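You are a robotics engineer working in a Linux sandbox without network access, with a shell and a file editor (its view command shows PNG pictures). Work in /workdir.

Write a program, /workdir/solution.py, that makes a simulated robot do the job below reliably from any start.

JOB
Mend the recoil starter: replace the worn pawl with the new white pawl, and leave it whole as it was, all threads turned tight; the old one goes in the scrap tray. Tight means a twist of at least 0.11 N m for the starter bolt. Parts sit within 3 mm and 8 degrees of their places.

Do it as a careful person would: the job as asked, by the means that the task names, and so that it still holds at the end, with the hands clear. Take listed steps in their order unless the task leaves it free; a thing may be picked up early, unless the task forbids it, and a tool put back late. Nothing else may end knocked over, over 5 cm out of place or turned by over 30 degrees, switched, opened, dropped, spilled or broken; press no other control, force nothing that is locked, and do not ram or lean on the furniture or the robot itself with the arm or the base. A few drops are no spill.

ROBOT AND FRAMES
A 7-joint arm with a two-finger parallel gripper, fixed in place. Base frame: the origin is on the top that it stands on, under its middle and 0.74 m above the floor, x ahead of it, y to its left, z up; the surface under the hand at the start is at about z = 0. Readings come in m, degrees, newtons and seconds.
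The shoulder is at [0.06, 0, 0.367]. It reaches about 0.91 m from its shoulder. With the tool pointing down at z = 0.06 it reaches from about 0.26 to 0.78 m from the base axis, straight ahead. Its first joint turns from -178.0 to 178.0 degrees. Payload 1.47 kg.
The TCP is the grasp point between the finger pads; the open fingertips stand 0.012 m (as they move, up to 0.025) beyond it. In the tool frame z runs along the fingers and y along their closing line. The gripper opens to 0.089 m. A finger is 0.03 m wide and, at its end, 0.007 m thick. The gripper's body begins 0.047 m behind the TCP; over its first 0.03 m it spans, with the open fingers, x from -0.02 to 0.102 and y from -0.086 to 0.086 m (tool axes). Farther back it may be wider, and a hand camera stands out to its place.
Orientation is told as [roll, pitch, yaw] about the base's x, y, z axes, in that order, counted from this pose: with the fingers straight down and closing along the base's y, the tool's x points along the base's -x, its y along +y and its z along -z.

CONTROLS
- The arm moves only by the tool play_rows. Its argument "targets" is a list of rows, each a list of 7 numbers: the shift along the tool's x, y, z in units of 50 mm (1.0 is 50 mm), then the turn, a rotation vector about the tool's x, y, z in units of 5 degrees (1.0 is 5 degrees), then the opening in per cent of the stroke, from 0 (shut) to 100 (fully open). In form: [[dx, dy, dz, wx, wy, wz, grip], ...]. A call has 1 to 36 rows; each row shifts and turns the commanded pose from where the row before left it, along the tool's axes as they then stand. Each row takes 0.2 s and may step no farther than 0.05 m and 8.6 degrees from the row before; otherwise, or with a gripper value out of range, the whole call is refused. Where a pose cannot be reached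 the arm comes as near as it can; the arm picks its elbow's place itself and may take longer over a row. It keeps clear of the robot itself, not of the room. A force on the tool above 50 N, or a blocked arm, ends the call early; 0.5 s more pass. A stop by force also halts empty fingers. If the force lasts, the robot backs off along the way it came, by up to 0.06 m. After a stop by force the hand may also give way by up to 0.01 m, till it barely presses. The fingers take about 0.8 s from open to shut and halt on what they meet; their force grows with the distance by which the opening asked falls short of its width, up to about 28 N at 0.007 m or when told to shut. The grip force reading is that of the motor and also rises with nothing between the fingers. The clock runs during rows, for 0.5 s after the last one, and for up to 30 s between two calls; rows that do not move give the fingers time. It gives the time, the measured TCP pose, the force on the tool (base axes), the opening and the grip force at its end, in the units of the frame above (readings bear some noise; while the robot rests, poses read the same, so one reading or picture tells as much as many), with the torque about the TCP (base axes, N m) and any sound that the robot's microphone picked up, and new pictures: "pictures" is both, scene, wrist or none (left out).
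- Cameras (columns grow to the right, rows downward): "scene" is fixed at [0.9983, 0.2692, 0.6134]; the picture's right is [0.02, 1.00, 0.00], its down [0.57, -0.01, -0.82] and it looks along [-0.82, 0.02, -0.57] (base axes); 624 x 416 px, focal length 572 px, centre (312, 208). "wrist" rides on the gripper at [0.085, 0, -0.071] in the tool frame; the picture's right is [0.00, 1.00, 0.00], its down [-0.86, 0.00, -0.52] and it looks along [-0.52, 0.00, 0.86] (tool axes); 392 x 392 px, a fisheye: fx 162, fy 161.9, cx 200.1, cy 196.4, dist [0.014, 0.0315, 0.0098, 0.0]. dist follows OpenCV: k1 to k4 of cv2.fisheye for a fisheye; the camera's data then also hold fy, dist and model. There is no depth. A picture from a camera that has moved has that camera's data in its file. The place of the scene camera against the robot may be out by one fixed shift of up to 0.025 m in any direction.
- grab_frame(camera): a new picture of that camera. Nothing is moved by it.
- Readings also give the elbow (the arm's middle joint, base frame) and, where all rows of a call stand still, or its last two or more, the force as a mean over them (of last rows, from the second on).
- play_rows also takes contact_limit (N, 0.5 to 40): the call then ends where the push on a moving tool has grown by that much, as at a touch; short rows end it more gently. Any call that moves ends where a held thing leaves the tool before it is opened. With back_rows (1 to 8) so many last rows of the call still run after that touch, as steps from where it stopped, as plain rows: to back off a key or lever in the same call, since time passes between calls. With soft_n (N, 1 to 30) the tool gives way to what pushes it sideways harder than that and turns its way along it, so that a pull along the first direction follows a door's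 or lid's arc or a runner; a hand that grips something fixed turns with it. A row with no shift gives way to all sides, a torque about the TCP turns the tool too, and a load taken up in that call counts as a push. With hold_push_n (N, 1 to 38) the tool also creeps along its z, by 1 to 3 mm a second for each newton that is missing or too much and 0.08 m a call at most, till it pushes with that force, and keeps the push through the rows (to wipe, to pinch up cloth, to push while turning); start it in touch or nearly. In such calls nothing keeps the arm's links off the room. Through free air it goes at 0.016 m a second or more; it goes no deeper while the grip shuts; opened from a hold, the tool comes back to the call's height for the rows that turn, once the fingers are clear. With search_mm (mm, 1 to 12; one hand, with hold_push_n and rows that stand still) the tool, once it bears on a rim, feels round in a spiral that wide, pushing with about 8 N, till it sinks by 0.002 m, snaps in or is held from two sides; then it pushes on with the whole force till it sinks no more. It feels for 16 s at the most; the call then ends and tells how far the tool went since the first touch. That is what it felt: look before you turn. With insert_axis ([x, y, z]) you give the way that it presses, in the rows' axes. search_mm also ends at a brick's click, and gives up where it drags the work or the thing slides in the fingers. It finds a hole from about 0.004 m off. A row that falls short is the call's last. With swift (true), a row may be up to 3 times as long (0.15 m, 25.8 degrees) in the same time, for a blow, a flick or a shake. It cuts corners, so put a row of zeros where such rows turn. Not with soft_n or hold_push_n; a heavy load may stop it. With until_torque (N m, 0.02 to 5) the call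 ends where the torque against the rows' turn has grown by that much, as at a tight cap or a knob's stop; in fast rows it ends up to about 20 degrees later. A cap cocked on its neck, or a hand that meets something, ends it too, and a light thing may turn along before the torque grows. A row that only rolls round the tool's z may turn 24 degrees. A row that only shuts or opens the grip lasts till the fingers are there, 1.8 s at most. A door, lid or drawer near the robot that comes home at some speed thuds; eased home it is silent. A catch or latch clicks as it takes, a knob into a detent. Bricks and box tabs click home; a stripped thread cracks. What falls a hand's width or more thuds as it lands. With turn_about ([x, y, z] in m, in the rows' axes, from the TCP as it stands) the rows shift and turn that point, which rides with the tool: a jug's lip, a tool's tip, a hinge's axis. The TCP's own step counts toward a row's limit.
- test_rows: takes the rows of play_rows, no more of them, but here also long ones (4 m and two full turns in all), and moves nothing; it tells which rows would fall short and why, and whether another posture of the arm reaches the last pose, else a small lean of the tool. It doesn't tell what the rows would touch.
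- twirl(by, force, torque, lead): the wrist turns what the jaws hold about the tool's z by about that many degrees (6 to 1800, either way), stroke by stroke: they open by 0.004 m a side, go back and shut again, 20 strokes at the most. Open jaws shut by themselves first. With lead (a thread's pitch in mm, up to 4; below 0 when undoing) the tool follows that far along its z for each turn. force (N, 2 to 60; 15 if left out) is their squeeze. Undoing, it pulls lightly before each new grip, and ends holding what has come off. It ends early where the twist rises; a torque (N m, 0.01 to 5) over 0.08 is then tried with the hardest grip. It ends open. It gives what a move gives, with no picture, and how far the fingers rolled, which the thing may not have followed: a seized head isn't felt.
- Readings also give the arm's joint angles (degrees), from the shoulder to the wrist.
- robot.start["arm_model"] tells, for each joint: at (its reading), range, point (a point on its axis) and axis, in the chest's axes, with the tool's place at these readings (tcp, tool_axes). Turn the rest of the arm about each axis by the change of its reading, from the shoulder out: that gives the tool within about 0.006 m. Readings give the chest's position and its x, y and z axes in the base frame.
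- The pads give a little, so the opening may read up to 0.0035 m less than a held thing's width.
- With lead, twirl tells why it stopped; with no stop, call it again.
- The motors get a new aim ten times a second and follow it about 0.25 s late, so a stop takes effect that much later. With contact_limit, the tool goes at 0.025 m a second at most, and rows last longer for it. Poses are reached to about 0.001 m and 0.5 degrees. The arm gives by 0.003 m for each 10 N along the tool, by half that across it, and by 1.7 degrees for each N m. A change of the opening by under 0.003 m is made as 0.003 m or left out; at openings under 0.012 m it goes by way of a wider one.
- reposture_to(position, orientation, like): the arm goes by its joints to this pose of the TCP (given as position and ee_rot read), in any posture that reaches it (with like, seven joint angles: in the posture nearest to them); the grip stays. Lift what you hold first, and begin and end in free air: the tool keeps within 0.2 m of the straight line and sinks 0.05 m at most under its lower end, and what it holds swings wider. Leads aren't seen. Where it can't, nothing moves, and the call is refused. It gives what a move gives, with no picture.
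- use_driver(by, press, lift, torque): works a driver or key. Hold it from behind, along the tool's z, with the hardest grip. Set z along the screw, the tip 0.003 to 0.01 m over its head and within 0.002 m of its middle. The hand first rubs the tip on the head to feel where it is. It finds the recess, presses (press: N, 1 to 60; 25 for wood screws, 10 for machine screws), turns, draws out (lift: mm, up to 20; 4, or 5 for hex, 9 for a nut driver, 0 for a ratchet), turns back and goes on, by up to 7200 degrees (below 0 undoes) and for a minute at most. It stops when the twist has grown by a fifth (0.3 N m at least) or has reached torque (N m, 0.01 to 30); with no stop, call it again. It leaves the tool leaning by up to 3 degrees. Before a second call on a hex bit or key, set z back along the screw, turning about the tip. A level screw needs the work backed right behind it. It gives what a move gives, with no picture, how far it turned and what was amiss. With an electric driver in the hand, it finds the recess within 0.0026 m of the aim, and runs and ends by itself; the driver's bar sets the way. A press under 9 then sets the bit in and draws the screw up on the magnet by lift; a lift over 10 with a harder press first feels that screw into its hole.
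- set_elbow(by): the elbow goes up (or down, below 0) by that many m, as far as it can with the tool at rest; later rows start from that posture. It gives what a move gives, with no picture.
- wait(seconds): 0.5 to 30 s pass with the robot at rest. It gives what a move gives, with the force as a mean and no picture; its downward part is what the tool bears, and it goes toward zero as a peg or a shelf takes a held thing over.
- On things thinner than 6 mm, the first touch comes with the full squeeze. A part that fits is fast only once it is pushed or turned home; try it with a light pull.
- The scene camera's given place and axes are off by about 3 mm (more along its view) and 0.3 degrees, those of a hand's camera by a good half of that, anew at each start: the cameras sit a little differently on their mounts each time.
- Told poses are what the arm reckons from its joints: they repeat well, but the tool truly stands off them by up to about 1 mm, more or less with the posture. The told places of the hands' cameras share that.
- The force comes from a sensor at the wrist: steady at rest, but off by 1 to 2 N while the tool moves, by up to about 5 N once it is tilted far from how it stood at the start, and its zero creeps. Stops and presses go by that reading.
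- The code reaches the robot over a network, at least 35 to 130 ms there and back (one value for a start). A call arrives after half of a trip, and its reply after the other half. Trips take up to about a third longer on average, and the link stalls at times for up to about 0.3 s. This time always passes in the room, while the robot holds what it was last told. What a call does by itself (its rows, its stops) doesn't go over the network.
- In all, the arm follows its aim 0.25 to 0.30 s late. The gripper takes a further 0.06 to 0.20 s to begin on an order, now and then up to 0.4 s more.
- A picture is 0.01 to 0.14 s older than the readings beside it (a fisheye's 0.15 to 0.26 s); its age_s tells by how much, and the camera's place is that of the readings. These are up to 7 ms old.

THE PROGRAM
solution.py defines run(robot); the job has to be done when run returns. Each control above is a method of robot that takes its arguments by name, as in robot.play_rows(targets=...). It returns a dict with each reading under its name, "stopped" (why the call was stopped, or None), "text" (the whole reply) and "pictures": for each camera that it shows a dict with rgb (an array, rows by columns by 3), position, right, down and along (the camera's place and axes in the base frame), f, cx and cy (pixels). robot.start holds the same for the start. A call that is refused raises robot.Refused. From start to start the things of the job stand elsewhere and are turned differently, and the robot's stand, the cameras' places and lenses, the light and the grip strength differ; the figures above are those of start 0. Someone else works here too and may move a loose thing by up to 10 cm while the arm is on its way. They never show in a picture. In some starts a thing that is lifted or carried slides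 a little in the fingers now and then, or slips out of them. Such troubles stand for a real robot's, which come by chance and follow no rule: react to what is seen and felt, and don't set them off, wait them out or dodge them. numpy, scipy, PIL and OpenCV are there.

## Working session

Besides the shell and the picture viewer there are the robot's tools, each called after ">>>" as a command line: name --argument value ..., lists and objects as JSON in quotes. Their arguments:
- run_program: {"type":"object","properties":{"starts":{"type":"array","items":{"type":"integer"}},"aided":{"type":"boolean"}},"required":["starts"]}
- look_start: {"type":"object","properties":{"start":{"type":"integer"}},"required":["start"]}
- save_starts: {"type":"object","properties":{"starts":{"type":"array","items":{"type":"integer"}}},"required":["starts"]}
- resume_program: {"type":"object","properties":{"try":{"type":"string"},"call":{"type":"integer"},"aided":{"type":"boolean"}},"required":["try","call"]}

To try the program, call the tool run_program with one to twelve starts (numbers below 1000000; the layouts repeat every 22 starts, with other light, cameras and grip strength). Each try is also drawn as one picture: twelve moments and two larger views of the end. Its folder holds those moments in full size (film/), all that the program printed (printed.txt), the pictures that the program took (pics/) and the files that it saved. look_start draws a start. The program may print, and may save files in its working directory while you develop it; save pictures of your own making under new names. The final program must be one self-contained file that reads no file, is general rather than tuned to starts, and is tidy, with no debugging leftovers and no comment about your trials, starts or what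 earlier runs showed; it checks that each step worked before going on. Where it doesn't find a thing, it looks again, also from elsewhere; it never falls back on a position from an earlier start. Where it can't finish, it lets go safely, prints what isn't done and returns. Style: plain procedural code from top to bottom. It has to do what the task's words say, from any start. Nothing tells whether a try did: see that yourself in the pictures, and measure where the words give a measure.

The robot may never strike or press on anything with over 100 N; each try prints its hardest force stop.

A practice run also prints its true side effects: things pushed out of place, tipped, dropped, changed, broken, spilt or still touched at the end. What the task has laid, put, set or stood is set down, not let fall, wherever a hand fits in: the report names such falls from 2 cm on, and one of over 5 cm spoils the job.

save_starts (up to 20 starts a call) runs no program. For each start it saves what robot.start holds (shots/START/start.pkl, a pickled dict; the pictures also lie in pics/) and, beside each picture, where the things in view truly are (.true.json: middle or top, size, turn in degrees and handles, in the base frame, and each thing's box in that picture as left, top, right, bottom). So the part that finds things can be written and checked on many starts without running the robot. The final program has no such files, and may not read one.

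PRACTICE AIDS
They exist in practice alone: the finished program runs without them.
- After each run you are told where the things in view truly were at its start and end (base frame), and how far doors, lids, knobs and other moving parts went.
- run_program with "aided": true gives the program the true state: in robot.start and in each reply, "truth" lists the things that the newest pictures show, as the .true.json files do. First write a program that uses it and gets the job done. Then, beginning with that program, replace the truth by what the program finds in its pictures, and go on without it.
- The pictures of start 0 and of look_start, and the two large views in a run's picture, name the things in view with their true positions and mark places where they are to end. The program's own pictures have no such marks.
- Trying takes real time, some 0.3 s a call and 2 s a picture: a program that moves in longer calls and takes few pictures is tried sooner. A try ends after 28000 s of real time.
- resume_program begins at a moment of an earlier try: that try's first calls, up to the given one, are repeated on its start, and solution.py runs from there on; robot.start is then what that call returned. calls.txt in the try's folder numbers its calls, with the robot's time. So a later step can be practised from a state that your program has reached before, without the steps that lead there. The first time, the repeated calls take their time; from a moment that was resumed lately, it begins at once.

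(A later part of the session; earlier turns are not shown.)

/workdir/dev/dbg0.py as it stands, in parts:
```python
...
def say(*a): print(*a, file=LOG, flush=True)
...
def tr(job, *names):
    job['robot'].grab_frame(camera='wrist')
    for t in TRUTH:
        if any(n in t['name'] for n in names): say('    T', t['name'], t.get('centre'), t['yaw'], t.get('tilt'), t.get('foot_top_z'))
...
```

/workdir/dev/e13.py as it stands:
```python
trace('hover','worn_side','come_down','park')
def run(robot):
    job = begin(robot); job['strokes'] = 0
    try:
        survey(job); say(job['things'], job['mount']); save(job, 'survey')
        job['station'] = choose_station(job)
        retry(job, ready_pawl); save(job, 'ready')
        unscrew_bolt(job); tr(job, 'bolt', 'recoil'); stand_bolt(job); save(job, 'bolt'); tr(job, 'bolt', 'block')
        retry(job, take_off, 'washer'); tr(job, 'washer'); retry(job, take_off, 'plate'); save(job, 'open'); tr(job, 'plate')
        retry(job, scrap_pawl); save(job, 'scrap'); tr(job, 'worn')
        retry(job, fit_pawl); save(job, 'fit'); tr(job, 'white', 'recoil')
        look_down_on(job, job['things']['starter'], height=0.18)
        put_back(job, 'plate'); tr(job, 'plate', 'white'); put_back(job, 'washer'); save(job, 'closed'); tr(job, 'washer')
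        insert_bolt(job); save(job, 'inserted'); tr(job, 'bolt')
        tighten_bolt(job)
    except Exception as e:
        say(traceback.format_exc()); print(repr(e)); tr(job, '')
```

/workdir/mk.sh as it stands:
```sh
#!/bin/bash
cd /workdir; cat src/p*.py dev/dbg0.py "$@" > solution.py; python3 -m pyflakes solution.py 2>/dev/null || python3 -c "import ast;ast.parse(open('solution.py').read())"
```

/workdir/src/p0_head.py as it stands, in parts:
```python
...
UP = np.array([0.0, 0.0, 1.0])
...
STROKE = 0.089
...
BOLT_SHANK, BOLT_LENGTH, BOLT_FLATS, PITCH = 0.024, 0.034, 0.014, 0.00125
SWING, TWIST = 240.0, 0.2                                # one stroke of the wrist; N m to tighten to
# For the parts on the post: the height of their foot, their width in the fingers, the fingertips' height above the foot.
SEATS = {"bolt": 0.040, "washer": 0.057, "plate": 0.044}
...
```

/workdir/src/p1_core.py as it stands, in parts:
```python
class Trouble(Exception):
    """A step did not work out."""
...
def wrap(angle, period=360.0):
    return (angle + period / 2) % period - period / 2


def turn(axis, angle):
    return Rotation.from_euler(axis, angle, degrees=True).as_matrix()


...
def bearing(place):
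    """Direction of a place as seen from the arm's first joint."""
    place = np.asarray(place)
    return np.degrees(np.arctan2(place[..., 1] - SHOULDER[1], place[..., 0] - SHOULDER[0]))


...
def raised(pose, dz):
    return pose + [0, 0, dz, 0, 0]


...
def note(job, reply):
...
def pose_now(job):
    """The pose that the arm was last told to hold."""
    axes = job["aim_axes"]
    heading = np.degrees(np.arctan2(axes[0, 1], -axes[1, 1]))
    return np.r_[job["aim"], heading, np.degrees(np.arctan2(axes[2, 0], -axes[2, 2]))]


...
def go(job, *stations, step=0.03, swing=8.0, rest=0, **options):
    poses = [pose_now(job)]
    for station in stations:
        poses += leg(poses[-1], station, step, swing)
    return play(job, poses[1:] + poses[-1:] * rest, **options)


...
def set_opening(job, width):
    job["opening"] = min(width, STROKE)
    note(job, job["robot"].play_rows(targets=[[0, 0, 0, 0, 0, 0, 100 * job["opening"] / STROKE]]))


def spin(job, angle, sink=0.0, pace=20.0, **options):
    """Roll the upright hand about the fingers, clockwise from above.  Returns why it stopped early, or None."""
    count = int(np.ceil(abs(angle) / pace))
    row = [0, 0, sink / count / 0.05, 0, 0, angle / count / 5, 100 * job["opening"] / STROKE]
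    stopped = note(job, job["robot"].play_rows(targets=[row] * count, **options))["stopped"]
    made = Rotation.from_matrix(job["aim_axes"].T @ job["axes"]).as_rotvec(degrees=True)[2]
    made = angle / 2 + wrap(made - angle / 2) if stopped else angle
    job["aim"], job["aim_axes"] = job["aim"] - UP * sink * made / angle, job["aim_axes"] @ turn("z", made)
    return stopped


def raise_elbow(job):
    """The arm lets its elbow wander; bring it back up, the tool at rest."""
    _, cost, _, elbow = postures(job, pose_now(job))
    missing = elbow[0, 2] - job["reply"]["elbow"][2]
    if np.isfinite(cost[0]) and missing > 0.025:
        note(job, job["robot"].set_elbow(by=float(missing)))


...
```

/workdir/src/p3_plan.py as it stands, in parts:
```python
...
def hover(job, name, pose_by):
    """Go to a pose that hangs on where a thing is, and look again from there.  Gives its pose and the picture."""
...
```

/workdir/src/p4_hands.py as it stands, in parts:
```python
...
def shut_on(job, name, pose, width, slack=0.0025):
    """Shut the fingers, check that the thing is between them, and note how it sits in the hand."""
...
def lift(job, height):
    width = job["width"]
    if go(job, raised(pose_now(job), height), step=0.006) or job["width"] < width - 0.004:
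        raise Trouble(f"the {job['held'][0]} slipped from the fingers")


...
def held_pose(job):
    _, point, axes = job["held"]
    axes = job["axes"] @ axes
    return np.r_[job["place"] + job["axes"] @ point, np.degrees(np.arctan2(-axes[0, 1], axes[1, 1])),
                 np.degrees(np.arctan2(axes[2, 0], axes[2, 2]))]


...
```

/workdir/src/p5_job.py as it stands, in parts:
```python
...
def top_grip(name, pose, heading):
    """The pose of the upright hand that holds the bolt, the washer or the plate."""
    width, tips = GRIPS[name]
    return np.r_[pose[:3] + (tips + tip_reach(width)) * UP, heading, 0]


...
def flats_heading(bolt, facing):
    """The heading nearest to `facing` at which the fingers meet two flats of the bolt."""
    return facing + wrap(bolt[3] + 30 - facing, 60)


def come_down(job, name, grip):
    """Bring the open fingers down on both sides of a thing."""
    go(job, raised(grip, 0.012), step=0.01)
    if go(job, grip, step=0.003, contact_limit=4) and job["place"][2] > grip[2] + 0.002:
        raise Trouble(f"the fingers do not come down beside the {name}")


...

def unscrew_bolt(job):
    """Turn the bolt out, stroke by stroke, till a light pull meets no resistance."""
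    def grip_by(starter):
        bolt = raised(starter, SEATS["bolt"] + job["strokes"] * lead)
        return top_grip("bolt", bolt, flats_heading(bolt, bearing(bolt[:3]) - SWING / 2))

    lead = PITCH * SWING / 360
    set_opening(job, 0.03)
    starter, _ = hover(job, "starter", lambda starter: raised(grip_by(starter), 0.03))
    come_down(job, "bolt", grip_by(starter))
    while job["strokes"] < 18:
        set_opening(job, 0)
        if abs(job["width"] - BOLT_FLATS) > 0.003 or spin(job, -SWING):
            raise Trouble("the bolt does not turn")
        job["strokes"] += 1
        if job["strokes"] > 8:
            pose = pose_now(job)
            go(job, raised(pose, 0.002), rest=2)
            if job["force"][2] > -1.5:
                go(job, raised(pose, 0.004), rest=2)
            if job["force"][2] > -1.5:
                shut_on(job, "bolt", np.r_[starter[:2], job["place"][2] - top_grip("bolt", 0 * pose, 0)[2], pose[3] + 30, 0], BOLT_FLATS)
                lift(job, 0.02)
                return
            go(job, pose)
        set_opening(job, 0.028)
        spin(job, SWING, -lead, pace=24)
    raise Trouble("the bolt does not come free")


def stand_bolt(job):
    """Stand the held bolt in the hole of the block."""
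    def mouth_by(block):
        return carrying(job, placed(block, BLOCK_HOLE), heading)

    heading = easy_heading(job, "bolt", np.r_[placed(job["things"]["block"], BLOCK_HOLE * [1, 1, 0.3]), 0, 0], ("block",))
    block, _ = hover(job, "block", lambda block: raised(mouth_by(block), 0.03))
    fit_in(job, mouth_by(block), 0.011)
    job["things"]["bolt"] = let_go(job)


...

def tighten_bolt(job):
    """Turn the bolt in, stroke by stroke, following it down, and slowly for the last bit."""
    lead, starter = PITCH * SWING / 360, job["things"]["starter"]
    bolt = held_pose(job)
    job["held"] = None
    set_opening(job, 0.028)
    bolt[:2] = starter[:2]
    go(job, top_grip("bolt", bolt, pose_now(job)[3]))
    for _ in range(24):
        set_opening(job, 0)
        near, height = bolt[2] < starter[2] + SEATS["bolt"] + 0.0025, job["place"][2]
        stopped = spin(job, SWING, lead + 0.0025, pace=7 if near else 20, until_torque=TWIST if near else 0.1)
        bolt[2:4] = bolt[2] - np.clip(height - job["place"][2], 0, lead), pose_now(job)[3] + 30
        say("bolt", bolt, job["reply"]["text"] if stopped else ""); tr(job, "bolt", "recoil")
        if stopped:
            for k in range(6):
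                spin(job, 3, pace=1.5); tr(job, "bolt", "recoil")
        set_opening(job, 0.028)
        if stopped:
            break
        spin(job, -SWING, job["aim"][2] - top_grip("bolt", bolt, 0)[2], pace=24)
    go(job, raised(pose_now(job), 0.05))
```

```bash
cd /workdir
python3 - <<'E'
s=open('src/p5_job.py').read()
a=s.index('def tighten_bolt')
s=s[:a]+'''def tighten_bolt(job):
    """Turn the bolt in till it bears, then nip it up in small steps, reading the twist after each."""
    starter, bolt = job["things"]["starter"], held_pose(job)
    job["held"], bolt[:2] = None, starter[:2]
    for _ in range(24):
        regrip(job, bolt, SWING / 2)
        slack = job["reply"]["moment"][2]
        if not stroke(job, bolt, SWING, pace=12, until_torque=0.06):
            continue
        go(job, raised(pose_now(job), -1.4 * PRESS), step=0.003)
        for _ in range(8):
            spin(job, 4, pace=2)
            twist = job["reply"]["moment"][2] - slack
            if twist > TWIST:
                break
        bolt[3] = pose_now(job)[3] + 30
        go(job, np.r_[job["aim"][:2], job["place"][2], pose_now(job)[3:]], step=0.003)
        if twist > TWIST:
            say("TIGHT", twist, bolt)
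            set_opening(job, 0.028)
            go(job, raised(pose_now(job), 0.05))
            return
    raise Trouble("the bolt does not come tight")
'''
a=s.index('def unscrew_bolt'); b=s.index('def stand_bolt')
s=s[:a]+'''def regrip(job, bolt, facing):
    """Let go of the bolt and roll the hand back for the next stroke."""
    set_opening(job, 0.028)
    grip = top_grip("bolt", bolt, flats_heading(bolt, bearing(bolt[:3]) + facing))
    back = wrap(pose_now(job)[3] - bearing(bolt[:3])) - wrap(grip[3] - bearing(bolt[:3]))
    if abs(back) > 5:
        spin(job, back, job["aim"][2] - grip[2], pace=24)
    if np.linalg.norm(job["aim"] - grip[:3]) > 0.0003:
        go(job, grip)


def stroke(job, bolt, angle, **options):
    """Shut on the bolt and turn it, bearing down so that the starter stays put.  Updates `bolt`."""
    set_opening(job, 0)
    if abs(job["width"] - BOLT_FLATS) > 0.003:
        raise Trouble("the bolt is not in the fingers")
    start, height, lead = pose_now(job), job["place"][2], PITCH * angle / 360
    stopped = spin(job, angle, lead, press=PRESS, **options)
    turned = angle / 2 + wrap(start[3] - pose_now(job)[3] - angle / 2)
    bolt[2:4] = bolt[2] - PITCH * turned / 360, pose_now(job)[3] + 30
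    return stopped


def unscrew_bolt(job):
    """Turn the bolt out, stroke by stroke, till a light pull meets no resistance."""
    def grip_by(starter):
        bolt = raised(starter, SEATS["bolt"])
        return top_grip("bolt", bolt, flats_heading(bolt, bearing(bolt[:3]) - SWING / 2))

    set_opening(job, 0.03)
    starter, _ = hover(job, "starter", lambda starter: raised(grip_by(starter), 0.03))
    come_down(job, "bolt", grip_by(starter))
    bolt = raised(starter, SEATS["bolt"])
    for _ in range(18):
        if stroke(job, bolt, -SWING):
            raise Trouble("the bolt does not turn")
        if bolt[2] > starter[2] + SEATS["bolt"] + 0.007:
            for pull in (0.002, 0.004):
                go(job, raised(top_grip("bolt", bolt, pose_now(job)[3]), pull), rest=2)
                if job["force"][2] < -1.5:
                    break
            else:
                shut_on(job, "bolt", raised(bolt, pull), BOLT_FLATS)
                lift(job, 0.02)
                return
            go(job, raised(pose_now(job), -pull))
        regrip(job, bolt, -SWING / 2)
    raise Trouble("the bolt does not come free")


'''+s[b:]
open('src/p5_job.py','w').write(s)
s=open('src/p0_head.py').read()
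s=s.replace('''SWING, TWIST = 240.0, 0.2                                # one stroke of the wrist; N m to tighten to
''','''SWING, TWIST = 240.0, 0.18                               # one stroke of the wrist; N m to tighten to
PRESS = 0.006                                            # the arm gives this much when it bears down on the bolt
''')
open('src/p0_head.py','w').write(s)
s=open('src/p1_core.py').read()
a=s.index('def spin('); b=s.index('def raise_elbow')
s=s[:a]+'''def spin(job, angle, sink=0.0, pace=20.0, press=0.0, **options):
    """Roll the upright hand clockwise, sinking on the way, and aiming `press` lower meanwhile.

    Returns why it stopped early, or None.
    """
    count, grip = int(np.ceil(abs(angle) / pace)), 100 * job["opening"] / STROKE
    rows = [[0, 0, sink / count / 0.05, 0, 0, angle / count / 5, grip]] * count
    if press:
        down, still, up = ([0, 0, sign * press / 2 / 0.05, 0, 0, 0, grip] for sign in (1, 0, -1))
        rows = [down, down, still] + rows + [still, up, up]
    stopped = note(job, job["robot"].play_rows(targets=rows, **options))["stopped"]
    job["aim"] = job["place"] if stopped else job["aim"] - sink * UP
    if stopped:
        angle = Rotation.from_matrix(job["aim_axes"].T @ job["axes"]).as_rotvec(degrees=True)[2]
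    job["aim_axes"] = job["aim_axes"] @ turn("z", angle)
    return stopped


'''+s[b:]
open('src/p1_core.py','w').write(s)
s=open('dev/e13.py').read()
s=s.replace("        tighten_bolt(job)\n","        tighten_bolt(job); tr(job, ''); print('DONE')\n")
open('dev/e13.py','w').write(s)
E
./mk.sh dev/e13.py
```

```text
(no output)
```

>>> run_program --starts '[1,2,3,5,6,7,9,10,13,15,18,19]' --aided true

```text
start 1: the program ran to its end; ended at 530 s after 273 calls; force stops 0; side effects: none; picture: runs/021_start1/film.png
truly, at the start (base frame, m): recoil starter middle [0.483, 0.21, 0.031], turned 112.0 degrees; white pawl middle [0.283, 0.196, 0.011], turned 94.0 degrees; guide plate middle [0.486, 0.203, 0.051], turned 112.0 degrees; brake washer middle [0.486, 0.203, 0.059], turned 112.0 degrees; starter bolt middle [0.486, 0.203, 0.057], turned 112.0 degrees; scrap top [0.211, 0.287, 0.004], turned -28.0 degrees; scrap tray middle [0.211, 0.287, 0.015], turned -28.0 degrees; pawl block middle [0.079, 0.278, 0.008], turned 177.0 degrees
truly, at the end (base frame, m): recoil starter middle [0.487, 0.211, 0.031], turned 109.0 degrees; white pawl middle [0.51, 0.18, 0.032], turned -70.0 degrees; guide plate middle [0.489, 0.203, 0.051], turned 110.0 degrees; brake washer middle [0.49, 0.203, 0.059], turned 108.0 degrees; starter bolt middle [0.489, 0.203, 0.057], turned -15.0 degrees; worn pawl middle [0.222, 0.297, 0.01], turned -50.0 degrees; scrap top [0.211, 0.287, 0.004], turned -28.0 degrees; starter leaflet middle [0.471, -0.056, 0.133], turned 175.0 degrees; scrap tray middle [0.211, 0.287, 0.015], turned -28.0 degrees; length of timber middle [0.765, -0.053, 0.019], turned -96.0 degrees; pawl block middle [0.079, 0.279, 0.008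], turned 178.0 degrees
DONE

start 2: the program ran to its end; ended at 224 s after 101 calls; force stops 1, the hardest at 61 N; side effects: st bolt is still touched; picture: runs/021_start2/film.png
truly, at the start (base frame, m): recoil starter middle [0.305, 0.154, 0.031], turned -7.0 degrees; white pawl middle [0.589, 0.101, 0.011], turned 150.0 degrees; guide plate middle [0.297, 0.156, 0.051], turned -7.0 degrees; brake washer middle [0.297, 0.156, 0.059], turned -7.0 degrees; starter bolt middle [0.297, 0.156, 0.057], turned -7.0 degrees; scrap top [0.598, 0.297, 0.004], turned 11.0 degrees; starter leaflet middle [0.281, 0.461, 0.133], turned 27.0 degrees; scrap tray middle [0.598, 0.297, 0.015], turned 11.0 degrees; pawl block middle [0.596, 0.154, 0.008], turned 11.0 degrees
truly, at the end (base frame, m): recoil starter middle [0.307, 0.157, 0.031], turned -3.0 degrees; white pawl middle [0.269, 0.148, 0.032], turned 176.0 degrees; white pawl middle [0.49, 0.12, 0.006], turned -151.0 degrees; guide plate middle [0.299, 0.158, 0.051], turned -49.0 degrees; brake washer middle [0.299, 0.158, 0.06], turned -32.0 degrees; starter bolt middle [0.299, 0.158, 0.064], turned -7.0 degrees; scrap top [0.598, 0.297, 0.004], turned 11.0 degrees; starter leaflet middle [0.281, 0.461, 0.133], turned 27.0 degrees; pawl block middle [0.596, 0.154, 0.008], turned 11.0 degrees; scrap tray middle [0.598, 0.297, 0.015], turned 11.0 degrees
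Trouble('the bolt does not turn')

start 3: the program ran to its end; ended at 422 s after 217 calls; force stops 0; side effects: none; picture: runs/021_start3/film.png
truly, at the start (base frame, m): recoil starter middle [0.409, 0.254, 0.031], turned 164.0 degrees; white pawl middle [0.37, 0.124, 0.011], turned 69.0 degrees; guide plate middle [0.417, 0.251, 0.051], turned 164.0 degrees; brake washer middle [0.417, 0.251, 0.059], turned 164.0 degrees; starter bolt middle [0.417, 0.251, 0.057], turned 164.0 degrees; worn pawl middle [0.386, 0.248, 0.032], turned 164.0 degrees; scrap top [0.182, 0.207, 0.004], turned 88.0 degrees; scrap tray middle [0.182, 0.207, 0.015], turned 88.0 degrees; starter leaflet middle [0.39, -0.128, 0.133], turned 160.0 degrees
truly, at the end (base frame, m): recoil starter middle [0.41, 0.254, 0.031], turned 163.0 degrees; white pawl middle [0.387, 0.248, 0.032], turned 164.0 degrees; guide plate middle [0.418, 0.251, 0.051], turned 170.0 degrees; brake washer middle [0.418, 0.251, 0.06], turned 163.0 degrees; starter bolt middle [0.078, 0.271, 0.022], turned 11.0 degrees; worn pawl middle [0.185, 0.196, 0.01], turned -153.0 degrees; scrap top [0.182, 0.207, 0.004], turned 88.0 degrees; pawl block middle [0.077, 0.259, 0.008], turned 177.0 degrees; scrap tray middle [0.182, 0.207, 0.015], turned 88.0 degrees
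Trouble('the bolt is not in the fingers')

start 5: the program ran to its end; ended at 285 s after 149 calls; force stops 0; side effects: none; picture: runs/021_start5/film.png
truly, at the start (base frame, m): recoil starter middle [0.232, 0.251, 0.031], turned 1.0 degrees; white pawl middle [0.196, 0.238, 0.032], turned -179.0 degrees; white pawl middle [0.371, 0.406, 0.011], turned -60.0 degrees; guide plate middle [0.224, 0.251, 0.051], turned 1.0 degrees; brake washer middle [0.224, 0.251, 0.059], turned 1.0 degrees; starter bolt middle [0.224, 0.251, 0.057], turned 1.0 degrees; worn pawl middle [0.253, 0.263, 0.032], turned 1.0 degrees; scrap top [0.437, 0.547, 0.004], turned 35.0 degrees; starter leaflet middle [0.123, 0.612, 0.133], turned 35.0 degrees; length of timber middle [-0.252, 0.259, 0.019], turned 122.0 degrees
truly, at the end (base frame, m): recoil starter middle [0.233, 0.252, 0.031], turned 5.0 degrees; white pawl middle [0.419, 0.344, 0.006], turned -138.0 degrees; guide plate middle [0.229, 0.257, 0.065], turned 5.0 degrees; brake washer middle [0.303, 0.37, 0.003], turned 0.0 degrees; starter bolt middle [0.499, 0.406, 0.022], turned 133.0 degrees; worn pawl middle [0.253, 0.266, 0.032], turned 4.0 degrees; scrap top [0.437, 0.547, 0.004], turned 35.0 degrees; pawl block middle [0.492, 0.416, 0.008], turned 35.0 degrees; starter leaflet middle [0.123, 0.612, 0.133], turned 35.0 degrees; scrap tray middle [0.437, 0.547, 0.015], turned 35.0 degrees
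Trouble('gave up')

start 6: the program ran to its end; ended at 525 s after 255 calls; force stops 0; side effects: st bolt is still touched; picture: runs/021_start6/film.png
truly, at the start (base frame, m): recoil starter middle [0.295, 0.364, 0.031], turned -8.0 degrees; white pawl middle [0.602, 0.495, 0.011], turned 87.0 degrees; guide plate middle [0.287, 0.365, 0.051], turned -8.0 degrees; brake washer middle [0.287, 0.365, 0.059], turned -8.0 degrees; starter bolt middle [0.287, 0.365, 0.057], turned -8.0 degrees; scrap top [0.445, 0.586, 0.004], turned 37.0 degrees; starter leaflet middle [0.007, 0.49, 0.133], turned 32.0 degrees
truly, at the end (base frame, m): recoil starter middle [0.296, 0.365, 0.031], turned -8.0 degrees; white pawl middle [0.258, 0.359, 0.032], turned 174.0 degrees; guide plate middle [0.287, 0.366, 0.051], turned -7.0 degrees; brake washer middle [0.287, 0.366, 0.06], turned -4.0 degrees; starter bolt middle [0.288, 0.366, 0.059], turned -32.0 degrees; worn pawl middle [0.454, 0.598, 0.01], turned -39.0 degrees; scrap top [0.445, 0.586, 0.004], turned 37.0 degrees; pawl block middle [0.504, 0.456, 0.008], turned 36.0 degrees; scrap tray middle [0.445, 0.586, 0.015], turned 37.0 degrees; starter leaflet middle [0.007, 0.49, 0.133], turned 32.0 degrees
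Trouble('the bolt is not in the fingers')

start 7: the program ran to its end; ended at 106 s after 56 calls; force stops 0; side effects: none; picture: runs/021_start7/film.png
truly, at the start (base frame, m): recoil starter middle [0.377, 0.257, 0.031], turned 35.0 degrees; white pawl middle [0.576, 0.325, 0.011], turned 83.0 degrees; guide plate middle [0.371, 0.252, 0.051], turned 35.0 degrees; brake washer middle [0.371, 0.252, 0.059], turned 35.0 degrees; starter bolt middle [0.371, 0.252, 0.057], turned 35.0 degrees; worn pawl middle [0.387, 0.279, 0.032], turned 35.0 degrees; scrap top [0.497, 0.511, 0.004], turned 31.0 degrees; pawl block middle [0.542, 0.375, 0.008], turned 31.0 degrees; scrap tray middle [0.497, 0.511, 0.015], turned 31.0 degrees
truly, at the end (base frame, m): recoil starter middle [0.377, 0.257, 0.031], turned 35.0 degrees; white pawl middle [0.353, 0.394, 0.011], turned 128.0 degrees; guide plate middle [0.371, 0.252, 0.051], turned 35.0 degrees; brake washer middle [0.371, 0.252, 0.059], turned 35.0 degrees; starter bolt middle [0.371, 0.252, 0.057], turned 35.0 degrees; worn pawl middle [0.387, 0.279, 0.032], turned 35.0 degrees; scrap top [0.497, 0.511, 0.004], turned 31.0 degrees; scrap tray middle [0.497, 0.511, 0.015], turned 31.0 degrees; pawl block middle [0.542, 0.375, 0.008], turned 31.0 degrees; starter leaflet middle [0.036, 0.547, 0.133], turned 25.0 degrees
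Trouble('gave up')

start 9: the program ran to its end; ended at 530 s after 266 calls; force stops 2, the hardest at 86 N; side effects: none; picture: runs/021_start9/film.png
truly, at the start (base frame, m): recoil starter middle [0.028, -0.239, 0.031], turned -97.0 degrees; white pawl middle [0.099, -0.68, 0.011], turned 111.0 degrees; guide plate middle [0.029, -0.231, 0.051], turned -97.0 degrees; brake washer middle [0.029, -0.231, 0.059], turned -97.0 degrees; starter bolt middle [0.029, -0.231, 0.057], turned -97.0 degrees; worn pawl middle [0.037, -0.262, 0.032], turned -97.0 degrees; scrap top [0.1, -0.51, 0.004], turned 1.0 degrees; starter leaflet middle [0.333, -0.37, 0.133], turned -97.0 degrees; scrap tray middle [0.1, -0.51, 0.015], turned 1.0 degrees; pawl block middle [0.016, -0.615, 0.008], turned -91.0 degrees
truly, at the end (base frame, m): recoil starter middle [0.028, -0.244, 0.031], turned -95.0 degrees; white pawl middle [0.038, -0.266, 0.032], turned -95.0 degrees; guide plate middle [0.029, -0.236, 0.051], turned -53.0 degrees; brake washer middle [0.029, -0.236, 0.06], turned -53.0 degrees; starter bolt middle [0.029, -0.236, 0.059], turned -68.0 degrees; worn pawl middle [0.1, -0.511, 0.011], turned 5.0 degrees; scrap top [0.1, -0.51, 0.004], turned 1.0 degrees; scrap tray middle [0.1, -0.51, 0.015], turned 1.0 degrees; starter leaflet middle [0.333, -0.37, 0.133], turned -97.0 degrees; pawl block middle [0.016, -0.616, 0.008], turned -91.0 degrees; length of timber middle [0.332, 0.078, 0.019], turned -4.0 degrees
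Refused('row 1 steps farther than a row can; nothing moved')

start 10: the program ran to its end; ended at 585 s after 274 calls; force stops 0; side effects: st bolt is still touched; picture: runs/021_start10/film.png
truly, at the start (base frame, m): recoil starter middle [0.13, -0.223, 0.031], turned -48.0 degrees; white pawl middle [0.514, -0.603, 0.011], turned 73.0 degrees; guide plate middle [0.125, -0.217, 0.051], turned -48.0 degrees; brake washer middle [0.125, -0.217, 0.059], turned -48.0 degrees; starter bolt middle [0.125, -0.217, 0.057], turned -48.0 degrees; worn pawl middle [0.153, -0.23, 0.032], turned -48.0 degrees; scrap top [0.372, -0.277, 0.004], turned 115.0 degrees; starter leaflet middle [0.591, -0.084, 0.133], turned -60.0 degrees; scrap tray middle [0.372, -0.277, 0.015], turned 115.0 degrees
truly, at the end (base frame, m): recoil starter middle [0.129, -0.223, 0.031], turned -48.0 degrees; white pawl middle [0.152, -0.23, 0.032], turned -46.0 degrees; guide plate middle [0.124, -0.217, 0.051], turned -97.0 degrees; brake washer middle [0.124, -0.217, 0.06], turned -94.0 degrees; starter bolt middle [0.124, -0.216, 0.058], turned 77.0 degrees; worn pawl middle [0.37, -0.276, 0.011], turned 36.0 degrees; scrap top [0.372, -0.277, 0.004], turned 115.0 degrees; scrap tray middle [0.372, -0.277, 0.015], turned 115.0 degrees; pawl block middle [0.365, -0.521, 0.008], turned -59.0 degrees
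Trouble('the bolt is not in the fingers')

start 13: the program ran to its end; ended at 108 s after 52 calls; force stops 0; side effects: none; picture: runs/021_start13/film.png
truly, at the start (base frame, m): recoil starter middle [0.329, -0.409, 0.031], turned 43.0 degrees; white pawl middle [0.2, 0.092, 0.011], turned 18.0 degrees; guide plate middle [0.323, -0.414, 0.051], turned 43.0 degrees; brake washer middle [0.323, -0.414, 0.059], turned 43.0 degrees; starter bolt middle [0.323, -0.414, 0.057], turned 43.0 degrees; worn pawl middle [0.336, -0.386, 0.032], turned 43.0 degrees; scrap top [0.231, -0.138, 0.004], turned 163.0 degrees; starter leaflet middle [0.022, -0.407, 0.133], turned 92.0 degrees; scrap tray middle [0.231, -0.138, 0.015], turned 163.0 degrees; pawl block middle [0.256, 0.066, 0.008], turned 124.0 degrees
truly, at the end (base frame, m): recoil starter middle [0.329, -0.409, 0.031], turned 43.0 degrees; white pawl middle [0.2, 0.092, 0.011], turned 18.0 degrees; guide plate middle [0.323, -0.414, 0.051], turned 43.0 degrees; brake washer middle [0.323, -0.414, 0.059], turned 43.0 degrees; starter bolt middle [0.323, -0.414, 0.057], turned 43.0 degrees; worn pawl middle [0.336, -0.386, 0.032], turned 43.0 degrees; scrap top [0.231, -0.138, 0.004], turned 163.0 degrees; pawl block middle [0.256, 0.067, 0.008], turned 124.0 degrees; scrap tray middle [0.231, -0.138, 0.015], turned 163.0 degrees; stabilizer bottle middle [0.166, 0.403, 0.04], turned 104.0 degrees; label feeder middle [-0.013, 0.435, 0.038], turned 104.0 degrees; air filter box middle [0.24, 0.499, 0.016], turned 108.0 degrees
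Trouble('gave up')

start 15: the program ran to its end; ended at 313 s after 137 calls; force stops 2, the hardest at 67 N; side effects: st bolt is still touched; picture: runs/021_start15/film.png
truly, at the start (base frame, m): recoil starter middle [0.334, 0.089, 0.031], turned 3.0 degrees; white pawl middle [0.498, -0.085, 0.006], turned 100.0 degrees; guide plate middle [0.326, 0.088, 0.051], turned 3.0 degrees; brake washer middle [0.326, 0.088, 0.059], turned 3.0 degrees; starter bolt middle [0.326, 0.088, 0.057], turned 3.0 degrees; worn pawl middle [0.355, 0.101, 0.032], turned 3.0 degrees; scrap top [0.665, 0.133, 0.004], turned -5.0 degrees; starter leaflet middle [0.314, 0.403, 0.133], turned 1.0 degrees; scrap tray middle [0.665, 0.133, 0.015], turned -5.0 degrees; pawl block middle [0.532, -0.056, 0.008], turned -13.0 degrees
truly, at the end (base frame, m): recoil starter middle [0.337, 0.09, 0.031], turned 4.0 degrees; white pawl middle [0.301, 0.075, 0.032], turned -175.0 degrees; white pawl middle [0.663, 0.031, 0.006], turned -178.0 degrees; guide plate middle [0.328, 0.089, 0.051], turned 5.0 degrees; brake washer middle [0.329, 0.089, 0.06], turned 2.0 degrees; starter bolt middle [0.329, 0.089, 0.064], turned 3.0 degrees; scrap top [0.665, 0.133, 0.004], turned -5.0 degrees; pawl block middle [0.532, -0.056, 0.008], turned -13.0 degrees; starter leaflet middle [0.314, 0.403, 0.133], turned 1.0 degrees; scrap tray middle [0.665, 0.133, 0.015], turned -5.0 degrees
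Trouble('the bolt does not turn')

start 18: the program ran to its end; ended at 110 s after 54 calls; force stops 1, the hardest at 64 N; side effects: none; picture: runs/021_start18/film.png
truly, at the start (base frame, m): recoil starter middle [0.371, 0.163, 0.031], turned 80.0 degrees; white pawl middle [0.572, 0.278, 0.011], turned 111.0 degrees; guide plate middle [0.369, 0.155, 0.051], turned 80.0 degrees; brake washer middle [0.369, 0.155, 0.059], turned 80.0 degrees; starter bolt middle [0.369, 0.155, 0.057], turned 80.0 degrees; scrap top [0.586, 0.341, 0.004], turned 14.0 degrees; starter leaflet middle [0.24, 0.505, 0.133], turned 19.0 degrees; scrap tray middle [0.586, 0.341, 0.015], turned 14.0 degrees; pawl block middle [0.592, 0.198, 0.008], turned 14.0 degrees
truly, at the end (base frame, m): recoil starter middle [0.371, 0.163, 0.031], turned 80.0 degrees; white pawl middle [0.655, 0.263, 0.011], turned 35.0 degrees; guide plate middle [0.369, 0.155, 0.051], turned 80.0 degrees; brake washer middle [0.369, 0.155, 0.059], turned 80.0 degrees; starter bolt middle [0.369, 0.155, 0.057], turned 80.0 degrees; scrap top [0.589, 0.337, 0.004], turned 17.0 degrees; starter leaflet middle [0.24, 0.505, 0.133], turned 19.0 degrees
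Trouble('gave up')

start 19: the program ran to its end; ended at 210 s after 100 calls; force stops 1, the hardest at 118 N; side effects: st bolt is still touched; picture: runs/021_start19/film.png
truly, at the start (base frame, m): recoil starter middle [0.251, -0.116, 0.031], turned -51.0 degrees; white pawl middle [0.218, -0.094, 0.032], turned 129.0 degrees; white pawl middle [0.106, -0.294, 0.011], turned -124.0 degrees; guide plate middle [0.246, -0.109, 0.051], turned -51.0 degrees; brake washer middle [0.246, -0.109, 0.059], turned -51.0 degrees; starter bolt middle [0.246, -0.109, 0.057], turned -51.0 degrees; scrap top [0.419, -0.28, 0.004], turned -56.0 degrees; pawl block middle [0.286, -0.333, 0.008], turned -56.0 degrees; scrap tray middle [0.419, -0.28, 0.015], turned -56.0 degrees
truly, at the end (base frame, m): recoil starter middle [0.251, -0.116, 0.031], turned -50.0 degrees; white pawl middle [0.218, -0.095, 0.032], turned 131.0 degrees; white pawl middle [0.368, -0.397, 0.006], turned 141.0 degrees; guide plate middle [0.246, -0.109, 0.051], turned -49.0 degrees; brake washer middle [0.246, -0.109, 0.06], turned -50.0 degrees; starter bolt middle [0.246, -0.11, 0.065], turned -24.0 degrees; scrap top [0.419, -0.28, 0.004], turned -56.0 degrees; starter leaflet middle [0.421, 0.041, 0.133], turned -56.0 degrees; pawl block middle [0.286, -0.333, 0.008], turned -56.0 degrees; scrap tray middle [0.419, -0.28, 0.015], turned -56.0 degrees
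Trouble('the bolt does not turn')
```

```bash
cd /workdir; for s in 2 15 19; do echo == $s; grep -A400 'come_down bolt' runs/021_start$s/log.txt | grep -v '^    T\|File\|~~\|^    [a-z]\|Trace' | tail -n 9 | sed 's/  */ /g' | cut -c1-240; done
```

```text
== 2
 #94 spin[0.006] 214.2 [0.2975, 0.1571, 0.1021] [142.7 0. ] err [0.1 0.5 3.5] F [0.0, 0.1, -0.3] M 0.0 w 0.0141 q [-66, 44, 84, 160, -75, 45, -58] 
 #95 play 215.4 [0.2971, 0.1568, 0.1043] [142.7 0. ] err [-0.2 0.2 -1.8] F [0.1, 0.5, -6.4] M 0.0 w 0.0141 q [-67, 44, 85, 160, -74, 46, -59] 
 #96 play 216.2 [0.2979, 0.1575, 0.1025] [142.7 0. ] err [ 0.5 0.7 -1.7] F [-0.1, 0.2, -6.2] M 0.0 w 0.0141 q [-66, 44, 84, 160, -75, 45, -58] 
 #97 set_opening 218.7 [0.2979, 0.1572, 0.1006] [142.7 0. ] err [ 0.5 0.4 -3.6] F [-0.1, 0.2, -0.2] M 0.0 w 0.0279 q [-66, 44, 83, 159, -75, 45, -58] 
 #98 spin[24] 221.3 [0.2969, 0.157, 0.0963] [-97.3 -0. ] err [-0.5 0.2 -2.3] F [0.2, 0.3, 0.0] M 0.0 w 0.0279 q [-48, 4, 77, 166, -16, 14, 142] 
 #99 set_opening 222.5 [0.2968, 0.157, 0.0963] [-97.3 -0. ] err [-0.6 0.2 -2.3] F [-0.1, 0.5, 0.1] M -0.01 w 0.0141 q [-48, 4, 77, 166, -16, 14, 142] 
 #100 spin[0.006] 223.7 [0.2991, 0.1588, 0.0959] [-97.4 -0. ] err [0. 0. 0.] F [-1.6, -0.1, 4.9] M -0.02 w 0.0141 q [-42, 5, 70, 165, -20, 15, 145] stopped in row 3: the force on the tool passed its limit at 61 N (the 
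<run_path>.Trouble: the bolt does not turn

== 15
 #130 spin[0.006] 303.1 [0.3257, 0.0877, 0.1027] [152.9 0. ] err [-0.6 -0.1 4.4] F [-1.3, 0.5, 0.2] M -0.01 w 0.014 q [-121, 2, 137, 167, -6, 16, -130] 
 #131 play 304.3 [0.326, 0.0872, 0.105] [152.9 0. ] err [-0.3 -0.6 -1.9] F [-0.8, 0.7, -6.0] M 0.0 w 0.014 q [-121, 3, 137, 167, -8, 16, -129] 
 #132 play 305.1 [0.3261, 0.0881, 0.1028] [152.9 0. ] err [-0.2 0.2 -2. ] F [-1.1, 0.6, -5.9] M 0.0 w 0.014 q [-121, 2, 137, 167, -6, 16, -130] 
 #133 set_opening 307.6 [0.3249, 0.0869, 0.1019] [152.9 0. ] err [-1.4 -1. -2.9] F [-0.6, 0.6, 0.5] M 0.0 w 0.0281 q [-120, 2, 137, 167, -6, 15, -130] 
 #134 spin[24] 310.2 [0.3257, 0.0872, 0.0963] [-87.1 -0. ] err [-0.6 -0.7 -2. ] F [-0.7, 0.3, 0.5] M 0.0 w 0.0281 q [-106, 0, 124, 167, 0, 14, 105] 
 #135 set_opening 311.4 [0.3255, 0.0874, 0.0962] [-87.1 -0. ] err [-0.8 -0.5 -2.1] F [-1.8, 0.7, 0.5] M 0.0 w 0.014 q [-106, 0, 124, 167, 1, 14, 105] 
 #136 spin[0.006] 312.7 [0.3295, 0.0887, 0.096] [-87.1 -0. ] err [0. 0. 0.] F [-2.8, -0.6, 5.3] M 0.02 w 0.014 q [-104, -2, 124, 166, 6, 14, 101] stopped in row 4: the force on the tool passed its limit at 59 N (the 
<run_path>.Trouble: the bolt does not turn

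== 19
 #93 spin[0.006] 199.9 [0.2458, -0.1099, 0.1004] [99.1 0. ] err [-0.2 -0.2 1.5] F [0.6, -0.1, -5.7] M -0.01 w 0.0139 q [-3, -13, -40, 178, -35, 16, -108] 
 #94 play 201.1 [0.2462, -0.1099, 0.103] [99.1 0. ] err [ 0.2 -0.1 -1.8] F [0.6, -0.3, -5.7] M 0.0 w 0.0139 q [-1, -15, -43, 178, -38, 17, -106] 
 #95 play 201.9 [0.246, -0.1097, 0.1007] [99.1 0. ] err [ 0.1 0. -2.1] F [0.8, -0.3, -5.8] M -0.01 w 0.0139 q [-1, -14, -44, 178, -38, 16, -106] 
 #96 set_opening 203.6 [0.2464, -0.1101, 0.1009] [99.1 0. ] err [ 0.5 -0.4 -1.9] F [0.5, -0.2, 0.6] M -0.01 w 0.0279 q [0, -14, -44, 178, -38, 16, -106] 
 #97 spin[24] 206.5 [0.2462, -0.11, 0.0974] [-140.9 -0. ] err [ 0.3 -0.3 -1.5] F [0.5, -0.8, 0.5] M -0.02 w 0.0279 q [-36, -11, 9, 179, 9, 12, 105] 
 #98 set_opening 207.7 [0.2458, -0.11, 0.0974] [-140.9 -0. ] err [-0.1 -0.3 -1.5] F [-1.3, 1.2, 3.4] M 0.0 w 0.0139 q [-36, -11, 8, 179, 9, 12, 105] 
 #99 spin[0.006] 209.5 [0.2477, -0.1109, 0.0976] [-114.3 -0. ] err [0. 0. 0.] F [0.1, -0.1, 3.5] M -0.01 w 0.0139 q [-34, -10, 4, 179, 3, 11, 82] stopped in row 6: the force on the tool passed its limit at 118 N (the
<run_path>.Trouble: the bolt does not turn
```

```bash
cd /workdir && for s in 2 19; do echo == $s; grep -A400 'come_down bolt' runs/021_start$s/log.txt | grep '#' | head -n 36 | grep -v 'set_opening.*w 0.01' | sed 's/  */ /g; s/ M [^q]*q/ q/' | cut -c1-150; done
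```

```text
== 2
#58 come_down bolt [ 0.2974 0.1566 0.0911 -97.2665 0. ]
 #59 play 123.3 [0.2973, 0.1571, 0.104] [-97.3 0. ] err [-0. 0.4 0.7] F [0.1, 0.0, -0.2] q [58, -2, -25, 166, -2, 15, 132] 
 #60 play[4] 124.9 [0.2976, 0.1567, 0.0916] [-97.3 0. ] err [0.2 0.1 0.4] F [-0.1, 0.3, -0.2] q [59, 2, -24, 166, 5, 12, 127] 
 #62 spin[0.006] 130.3 [0.2967, 0.1567, 0.0905] [142.7 0. ] err [-0.7 0.1 -1.5] F [0.0, 0.3, -5.5] q [25, 2, 8, 166, -2, 12, -108] 
 #63 set_opening 131.9 [0.2967, 0.1566, 0.0908] [142.7 0. ] err [-0.7 -0. -1.2] F [0.0, 0.1, 0.1] q [25, 2, 8, 166, -2, 12, -108] 
 #64 spin[24] 134.6 [0.2968, 0.1567, 0.0925] [-97.3 -0. ] err [-0.6 0.1 0.5] F [0.0, -0.1, -0.1] q [35, 2, -2, 166, 0, 12, 131] 
 #66 spin[0.006] 140.0 [0.2963, 0.1567, 0.0923] [142.7 0. ] err [-1.1 0.1 -0.5] F [0.1, 0.1, -6.0] q [8, 2, 24, 166, -4, 12, -106] 
 #67 set_opening 141.9 [0.2963, 0.1566, 0.0921] [142.7 0. ] err [-1.1 -0. -0.7] F [-0.1, 0.2, 0.0] q [8, 2, 24, 166, -5, 12, -106] 
 #68 spin[24] 144.5 [0.2967, 0.1563, 0.0936] [-97.3 -0. ] err [-0.7 -0.3 0.8] F [-0.1, 0.5, -0.2] q [19, 1, 14, 167, -2, 12, 132] 
 #70 spin[0.006] 150.7 [0.2975, 0.1568, 0.0956] [142.7 0. ] err [0.1 0.2 2. ] F [-0.1, 0.0, -0.5] q [-6, 1, 39, 166, -2, 13, -108] 
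 #71 set_opening 152.7 [0.297, 0.1564, 0.0954] [142.7 0. ] err [-0.4 -0.2 1.8] F [0.3, 0.1, 0.2] q [-6, 1, 39, 166, -2, 12, -108] 
 #72 spin[24] 155.5 [0.2966, 0.1571, 0.0946] [-97.3 -0. ] err [-0.8 0.5 1. ] F [-0.8, 0.3, -0.4] q [6, 1, 27, 166, -2, 12, 133] 
 #74 spin[0.006] 161.8 [0.2974, 0.1572, 0.0962] [142.7 0. ] err [0. 0.6 1.7] F [0.1, 0.2, -1.0] q [-50, 6, 77, 165, -25, 15, -91] 
 #75 set_opening 163.8 [0.297, 0.1568, 0.0966] [142.7 0. ] err [-0.4 0.2 2.1] F [0.0, 0.1, 0.0] q [-52, 6, 78, 165, -25, 15, -92] 
 #76 spin[24] 166.4 [0.2973, 0.1568, 0.0963] [-97.3 -0. ] err [-0.1 0.2 1.8] F [0.1, 0.5, 0.2] q [-18, 1, 51, 166, -3, 13, 133] 
 #78 spin[0.006] 172.1 [0.2969, 0.1564, 0.0958] [142.7 0. ] err [-0.5 -0.2 0.5] F [-0.4, -0.2, 0.1] q [-62, 31, 80, 160, -68, 33, -62] 
 #79 set_opening 173.1 [0.2976, 0.1573, 0.0978] [142.7 0. ] err [0.2 0.7 2.5] F [0.0, 0.2, 0.1] q [-63, 31, 81, 160, -67, 34, -63] 
 #80 spin[24] 175.7 [0.2966, 0.1568, 0.0976] [-97.3 -0. ] err [-0.8 0.2 2.3] F [-0.2, 0.3, 0.1] q [-45, 1, 78, 167, -3, 13, 133] 
 #82 spin[0.006] 181.9 [0.2974, 0.1572, 0.0988] [142.7 0. ] err [0. 0.6 2.7] F [0.0, 0.3, -0.1] q [-65, 40, 82, 160, -74, 41, -58] 
 #83 set_opening 183.9 [0.2975, 0.1574, 0.0987] [142.7 0. ] err [0.1 0.8 2.6] F [0.1, 0.2, 0.1] q [-65, 40, 82, 160, -74, 41, -58] 
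 #84 spin[24] 186.5 [0.2971, 0.1567, 0.0983] [-97.3 -0. ] err [-0.3 0.1 2.2] F [-0.3, 0.1, 0.1] q [-57, 2, 88, 166, -6, 14, 135] 
 #86 spin[0.006] 192.7 [0.2967, 0.1571, 0.0997] [142.7 0. ] err [-0.7 0.5 2.7] F [0.2, 0.4, -0.1] q [-66, 41, 83, 160, -74, 42, -59] 
 #87 set_opening 194.6 [0.2966, 0.157, 0.0995] [142.7 0. ] err [-0.8 0.4 2.5] F [0.0, 0.3, 0.3] q [-66, 41, 83, 160, -74, 42, -59] 
 #88 spin[24] 197.2 [0.2971, 0.1569, 0.0998] [-97.3 -0. ] err [-0.3 0.3 2.8] F [-0.2, 0.6, 0.1] q [-66, 2, 97, 166, -10, 14, 138] 
 #90 spin[0.006] 203.4 [0.2977, 0.1573, 0.1009] [142.7 0. ] err [0.3 0.7 3.1] F [-0.1, 0.2, -0.2] q [-66, 42, 84, 160, -74, 43, -59] 
 #91 set_opening 205.4 [0.2976, 0.1572, 0.1008] [142.7 0. ] err [0.2 0.6 3. ] F [0.0, 0.0, 0.0] q [-66, 42, 83, 160, -74, 43, -59] 
 #92 spin[24] 208.0 [0.297, 0.1571, 0.1012] [-97.3 -0. ] err [-0.4 0.5 3.4] F [0.0, 0.0, 0.0] q [-70, 4, 100, 166, -13, 15, 140] 
== 19
#57 come_down bolt [ 0.2459 -0.1097 0.0914 -140.93 0. ]
 #58 play 115.2 [0.2466, -0.1098, 0.103] [-140.9 0. ] err [ 0.6 -0.1 -0.3] F [0.2, 0.0, 0.6] q [-24, -13, -11, 180, -10, 14, 117] 
 #59 play[4] 116.6 [0.2466, -0.1097, 0.0915] [-140.9 0. ] err [0.6 0. 0.1] F [0.2, -0.1, 0.6] q [-23, -8, -11, 179, -10, 9, 117] 
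 #61 spin[0.006] 122.8 [0.2462, -0.1097, 0.092] [99.1 0. ] err [ 0.2 0. -0.2] F [-0.3, 0.2, -0.8] q [11, -11, -57, 177, -45, 13, -101] 
 #62 set_opening 124.8 [0.2464, -0.11, 0.0924] [99.1 0. ] err [ 0.4 -0.3 0.2] F [0.3, -0.1, 0.5] q [11, -11, -57, 177, -45, 13, -101] 
 #63 spin[24] 127.4 [0.2464, -0.1099, 0.0925] [-140.9 -0. ] err [ 0.4 -0.2 0.3] F [0.1, -0.1, 0.6] q [-24, -9, -9, 179, -8, 9, 115] 
 #65 spin[0.006] 133.6 [0.2462, -0.1094, 0.0933] [99.1 0. ] err [0.2 0.3 0.3] F [-0.2, -0.2, -0.6] q [9, -11, -55, 177, -44, 13, -101] 
 #66 set_opening 135.6 [0.2469, -0.1097, 0.0938] [99.1 0. ] err [0.9 0. 0.8] F [0.3, -0.4, 0.4] q [9, -12, -55, 177, -44, 14, -101] 
 #67 spin[24] 138.2 [0.246, -0.1099, 0.0935] [-140.9 -0. ] err [-0. -0.2 0.5] F [0.4, 0.0, 0.5] q [-30, -9, -2, 179, -3, 10, 113] 
 #69 spin[0.006] 143.7 [0.2458, -0.1097, 0.0935] [99.1 0. ] err [-0.2 0. -0.4] F [0.3, -0.3, -2.1] q [7, -11, -52, 177, -42, 14, -102] 
 #70 set_opening 144.9 [0.2466, -0.11, 0.095] [99.1 0. ] err [ 0.6 -0.3 1.1] F [0.2, -0.2, 0.6] q [7, -12, -52, 177, -43, 14, -102] 
 #71 spin[24] 147.7 [0.2455, -0.1099, 0.0947] [-140.9 -0. ] err [-0.5 -0.2 0.8] F [0.7, -0.4, 0.5] q [-30, -10, 0, 180, 1, 10, 109] 
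 #73 spin[0.006] 153.1 [0.2455, -0.1094, 0.0944] [99.1 0. ] err [-0.5 0.3 -0.3] F [0.4, -0.4, -3.4] q [5, -11, -50, 177, -41, 14, -104] 
 #74 set_opening 154.1 [0.2467, -0.1098, 0.0964] [99.1 0. ] err [ 0.7 -0.1 1.7] F [0.6, -0.2, 0.6] q [4, -12, -50, 177, -41, 15, -104] 
 #75 spin[24] 156.7 [0.2462, -0.1098, 0.0961] [-140.9 -0. ] err [ 0.2 -0.1 1.4] F [0.4, -0.3, 0.6] q [-32, -10, 3, 179, 3, 11, 108] 
 #77 spin[0.006] 162.1 [0.2463, -0.1098, 0.0957] [99.1 0. ] err [ 0.3 -0.1 0.2] F [0.6, -0.3, -5.4] q [4, -12, -49, 177, -40, 14, -104] 
 #78 set_opening 163.8 [0.2466, -0.1099, 0.0962] [99.1 0. ] err [ 0.6 -0.2 0.7] F [0.7, -0.3, 0.7] q [4, -12, -49, 177, -40, 14, -104] 
 #79 spin[24] 166.4 [0.2468, -0.11, 0.0971] [-140.9 -0. ] err [ 0.8 -0.3 1.6] F [0.6, -0.2, 0.5] q [-34, -11, 5, 179, 4, 11, 109] 
 #81 spin[0.006] 171.9 [0.246, -0.1097, 0.0968] [99.1 0. ] err [-0. 0. 0.4] F [0.4, -0.2, -1.3] q [2, -12, -47, 177, -40, 15, -104] 
 #82 set_opening 173.1 [0.2461, -0.11, 0.0984] [99.1 0. ] err [ 0.1 -0.3 2. ] F [0.5, -0.3, 0.4] q [2, -13, -47, 177, -40, 15, -104] 
 #83 spin[24] 175.8 [0.2465, -0.1101, 0.0984] [-140.9 -0. ] err [ 0.5 -0.4 2. ] F [0.4, -0.2, 0.4] q [-34, -11, 6, 179, 6, 12, 107] 
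 #85 spin[0.006] 181.6 [0.2458, -0.1101, 0.0975] [99.1 0. ] err [-0.2 -0.4 0.3] F [0.5, -0.2, -3.1] q [-2, -12, -42, 178, -37, 14, -106] 
 #86 set_opening 182.6 [0.246, -0.1102, 0.0997] [99.1 0. ] err [-0. -0.5 2.5] F [0.4, -0.4, 0.5] q [-2, -13, -42, 178, -37, 15, -106] 
 #87 spin[24] 185.2 [0.2471, -0.1102, 0.0996] [-140.9 -0. ] err [ 1.1 -0.5 2.4] F [0.8, -0.2, 0.4] q [-34, -12, 6, 179, 6, 12, 107] 
 #89 spin[0.006] 190.6 [0.2458, -0.11, 0.099] [99.1 0. ] err [-0.2 -0.3 1. ] F [0.5, -0.1, -1.9] q [-1, -13, -42, 178, -37, 15, -106] 
 #90 set_opening 191.8 [0.2461, -0.11, 0.1011] [99.1 0. ] err [ 0.1 -0.3 3.1] F [0.6, -0.4, 0.5] q [-2, -14, -42, 178, -37, 16, -106] 
 #91 spin[24] 194.5 [0.2464, -0.1097, 0.1006] [-140.9 -0. ] err [0.4 0. 2.6] F [0.6, -0.3, 0.6] q [-37, -12, 10, 179, 9, 13, 105] 
```

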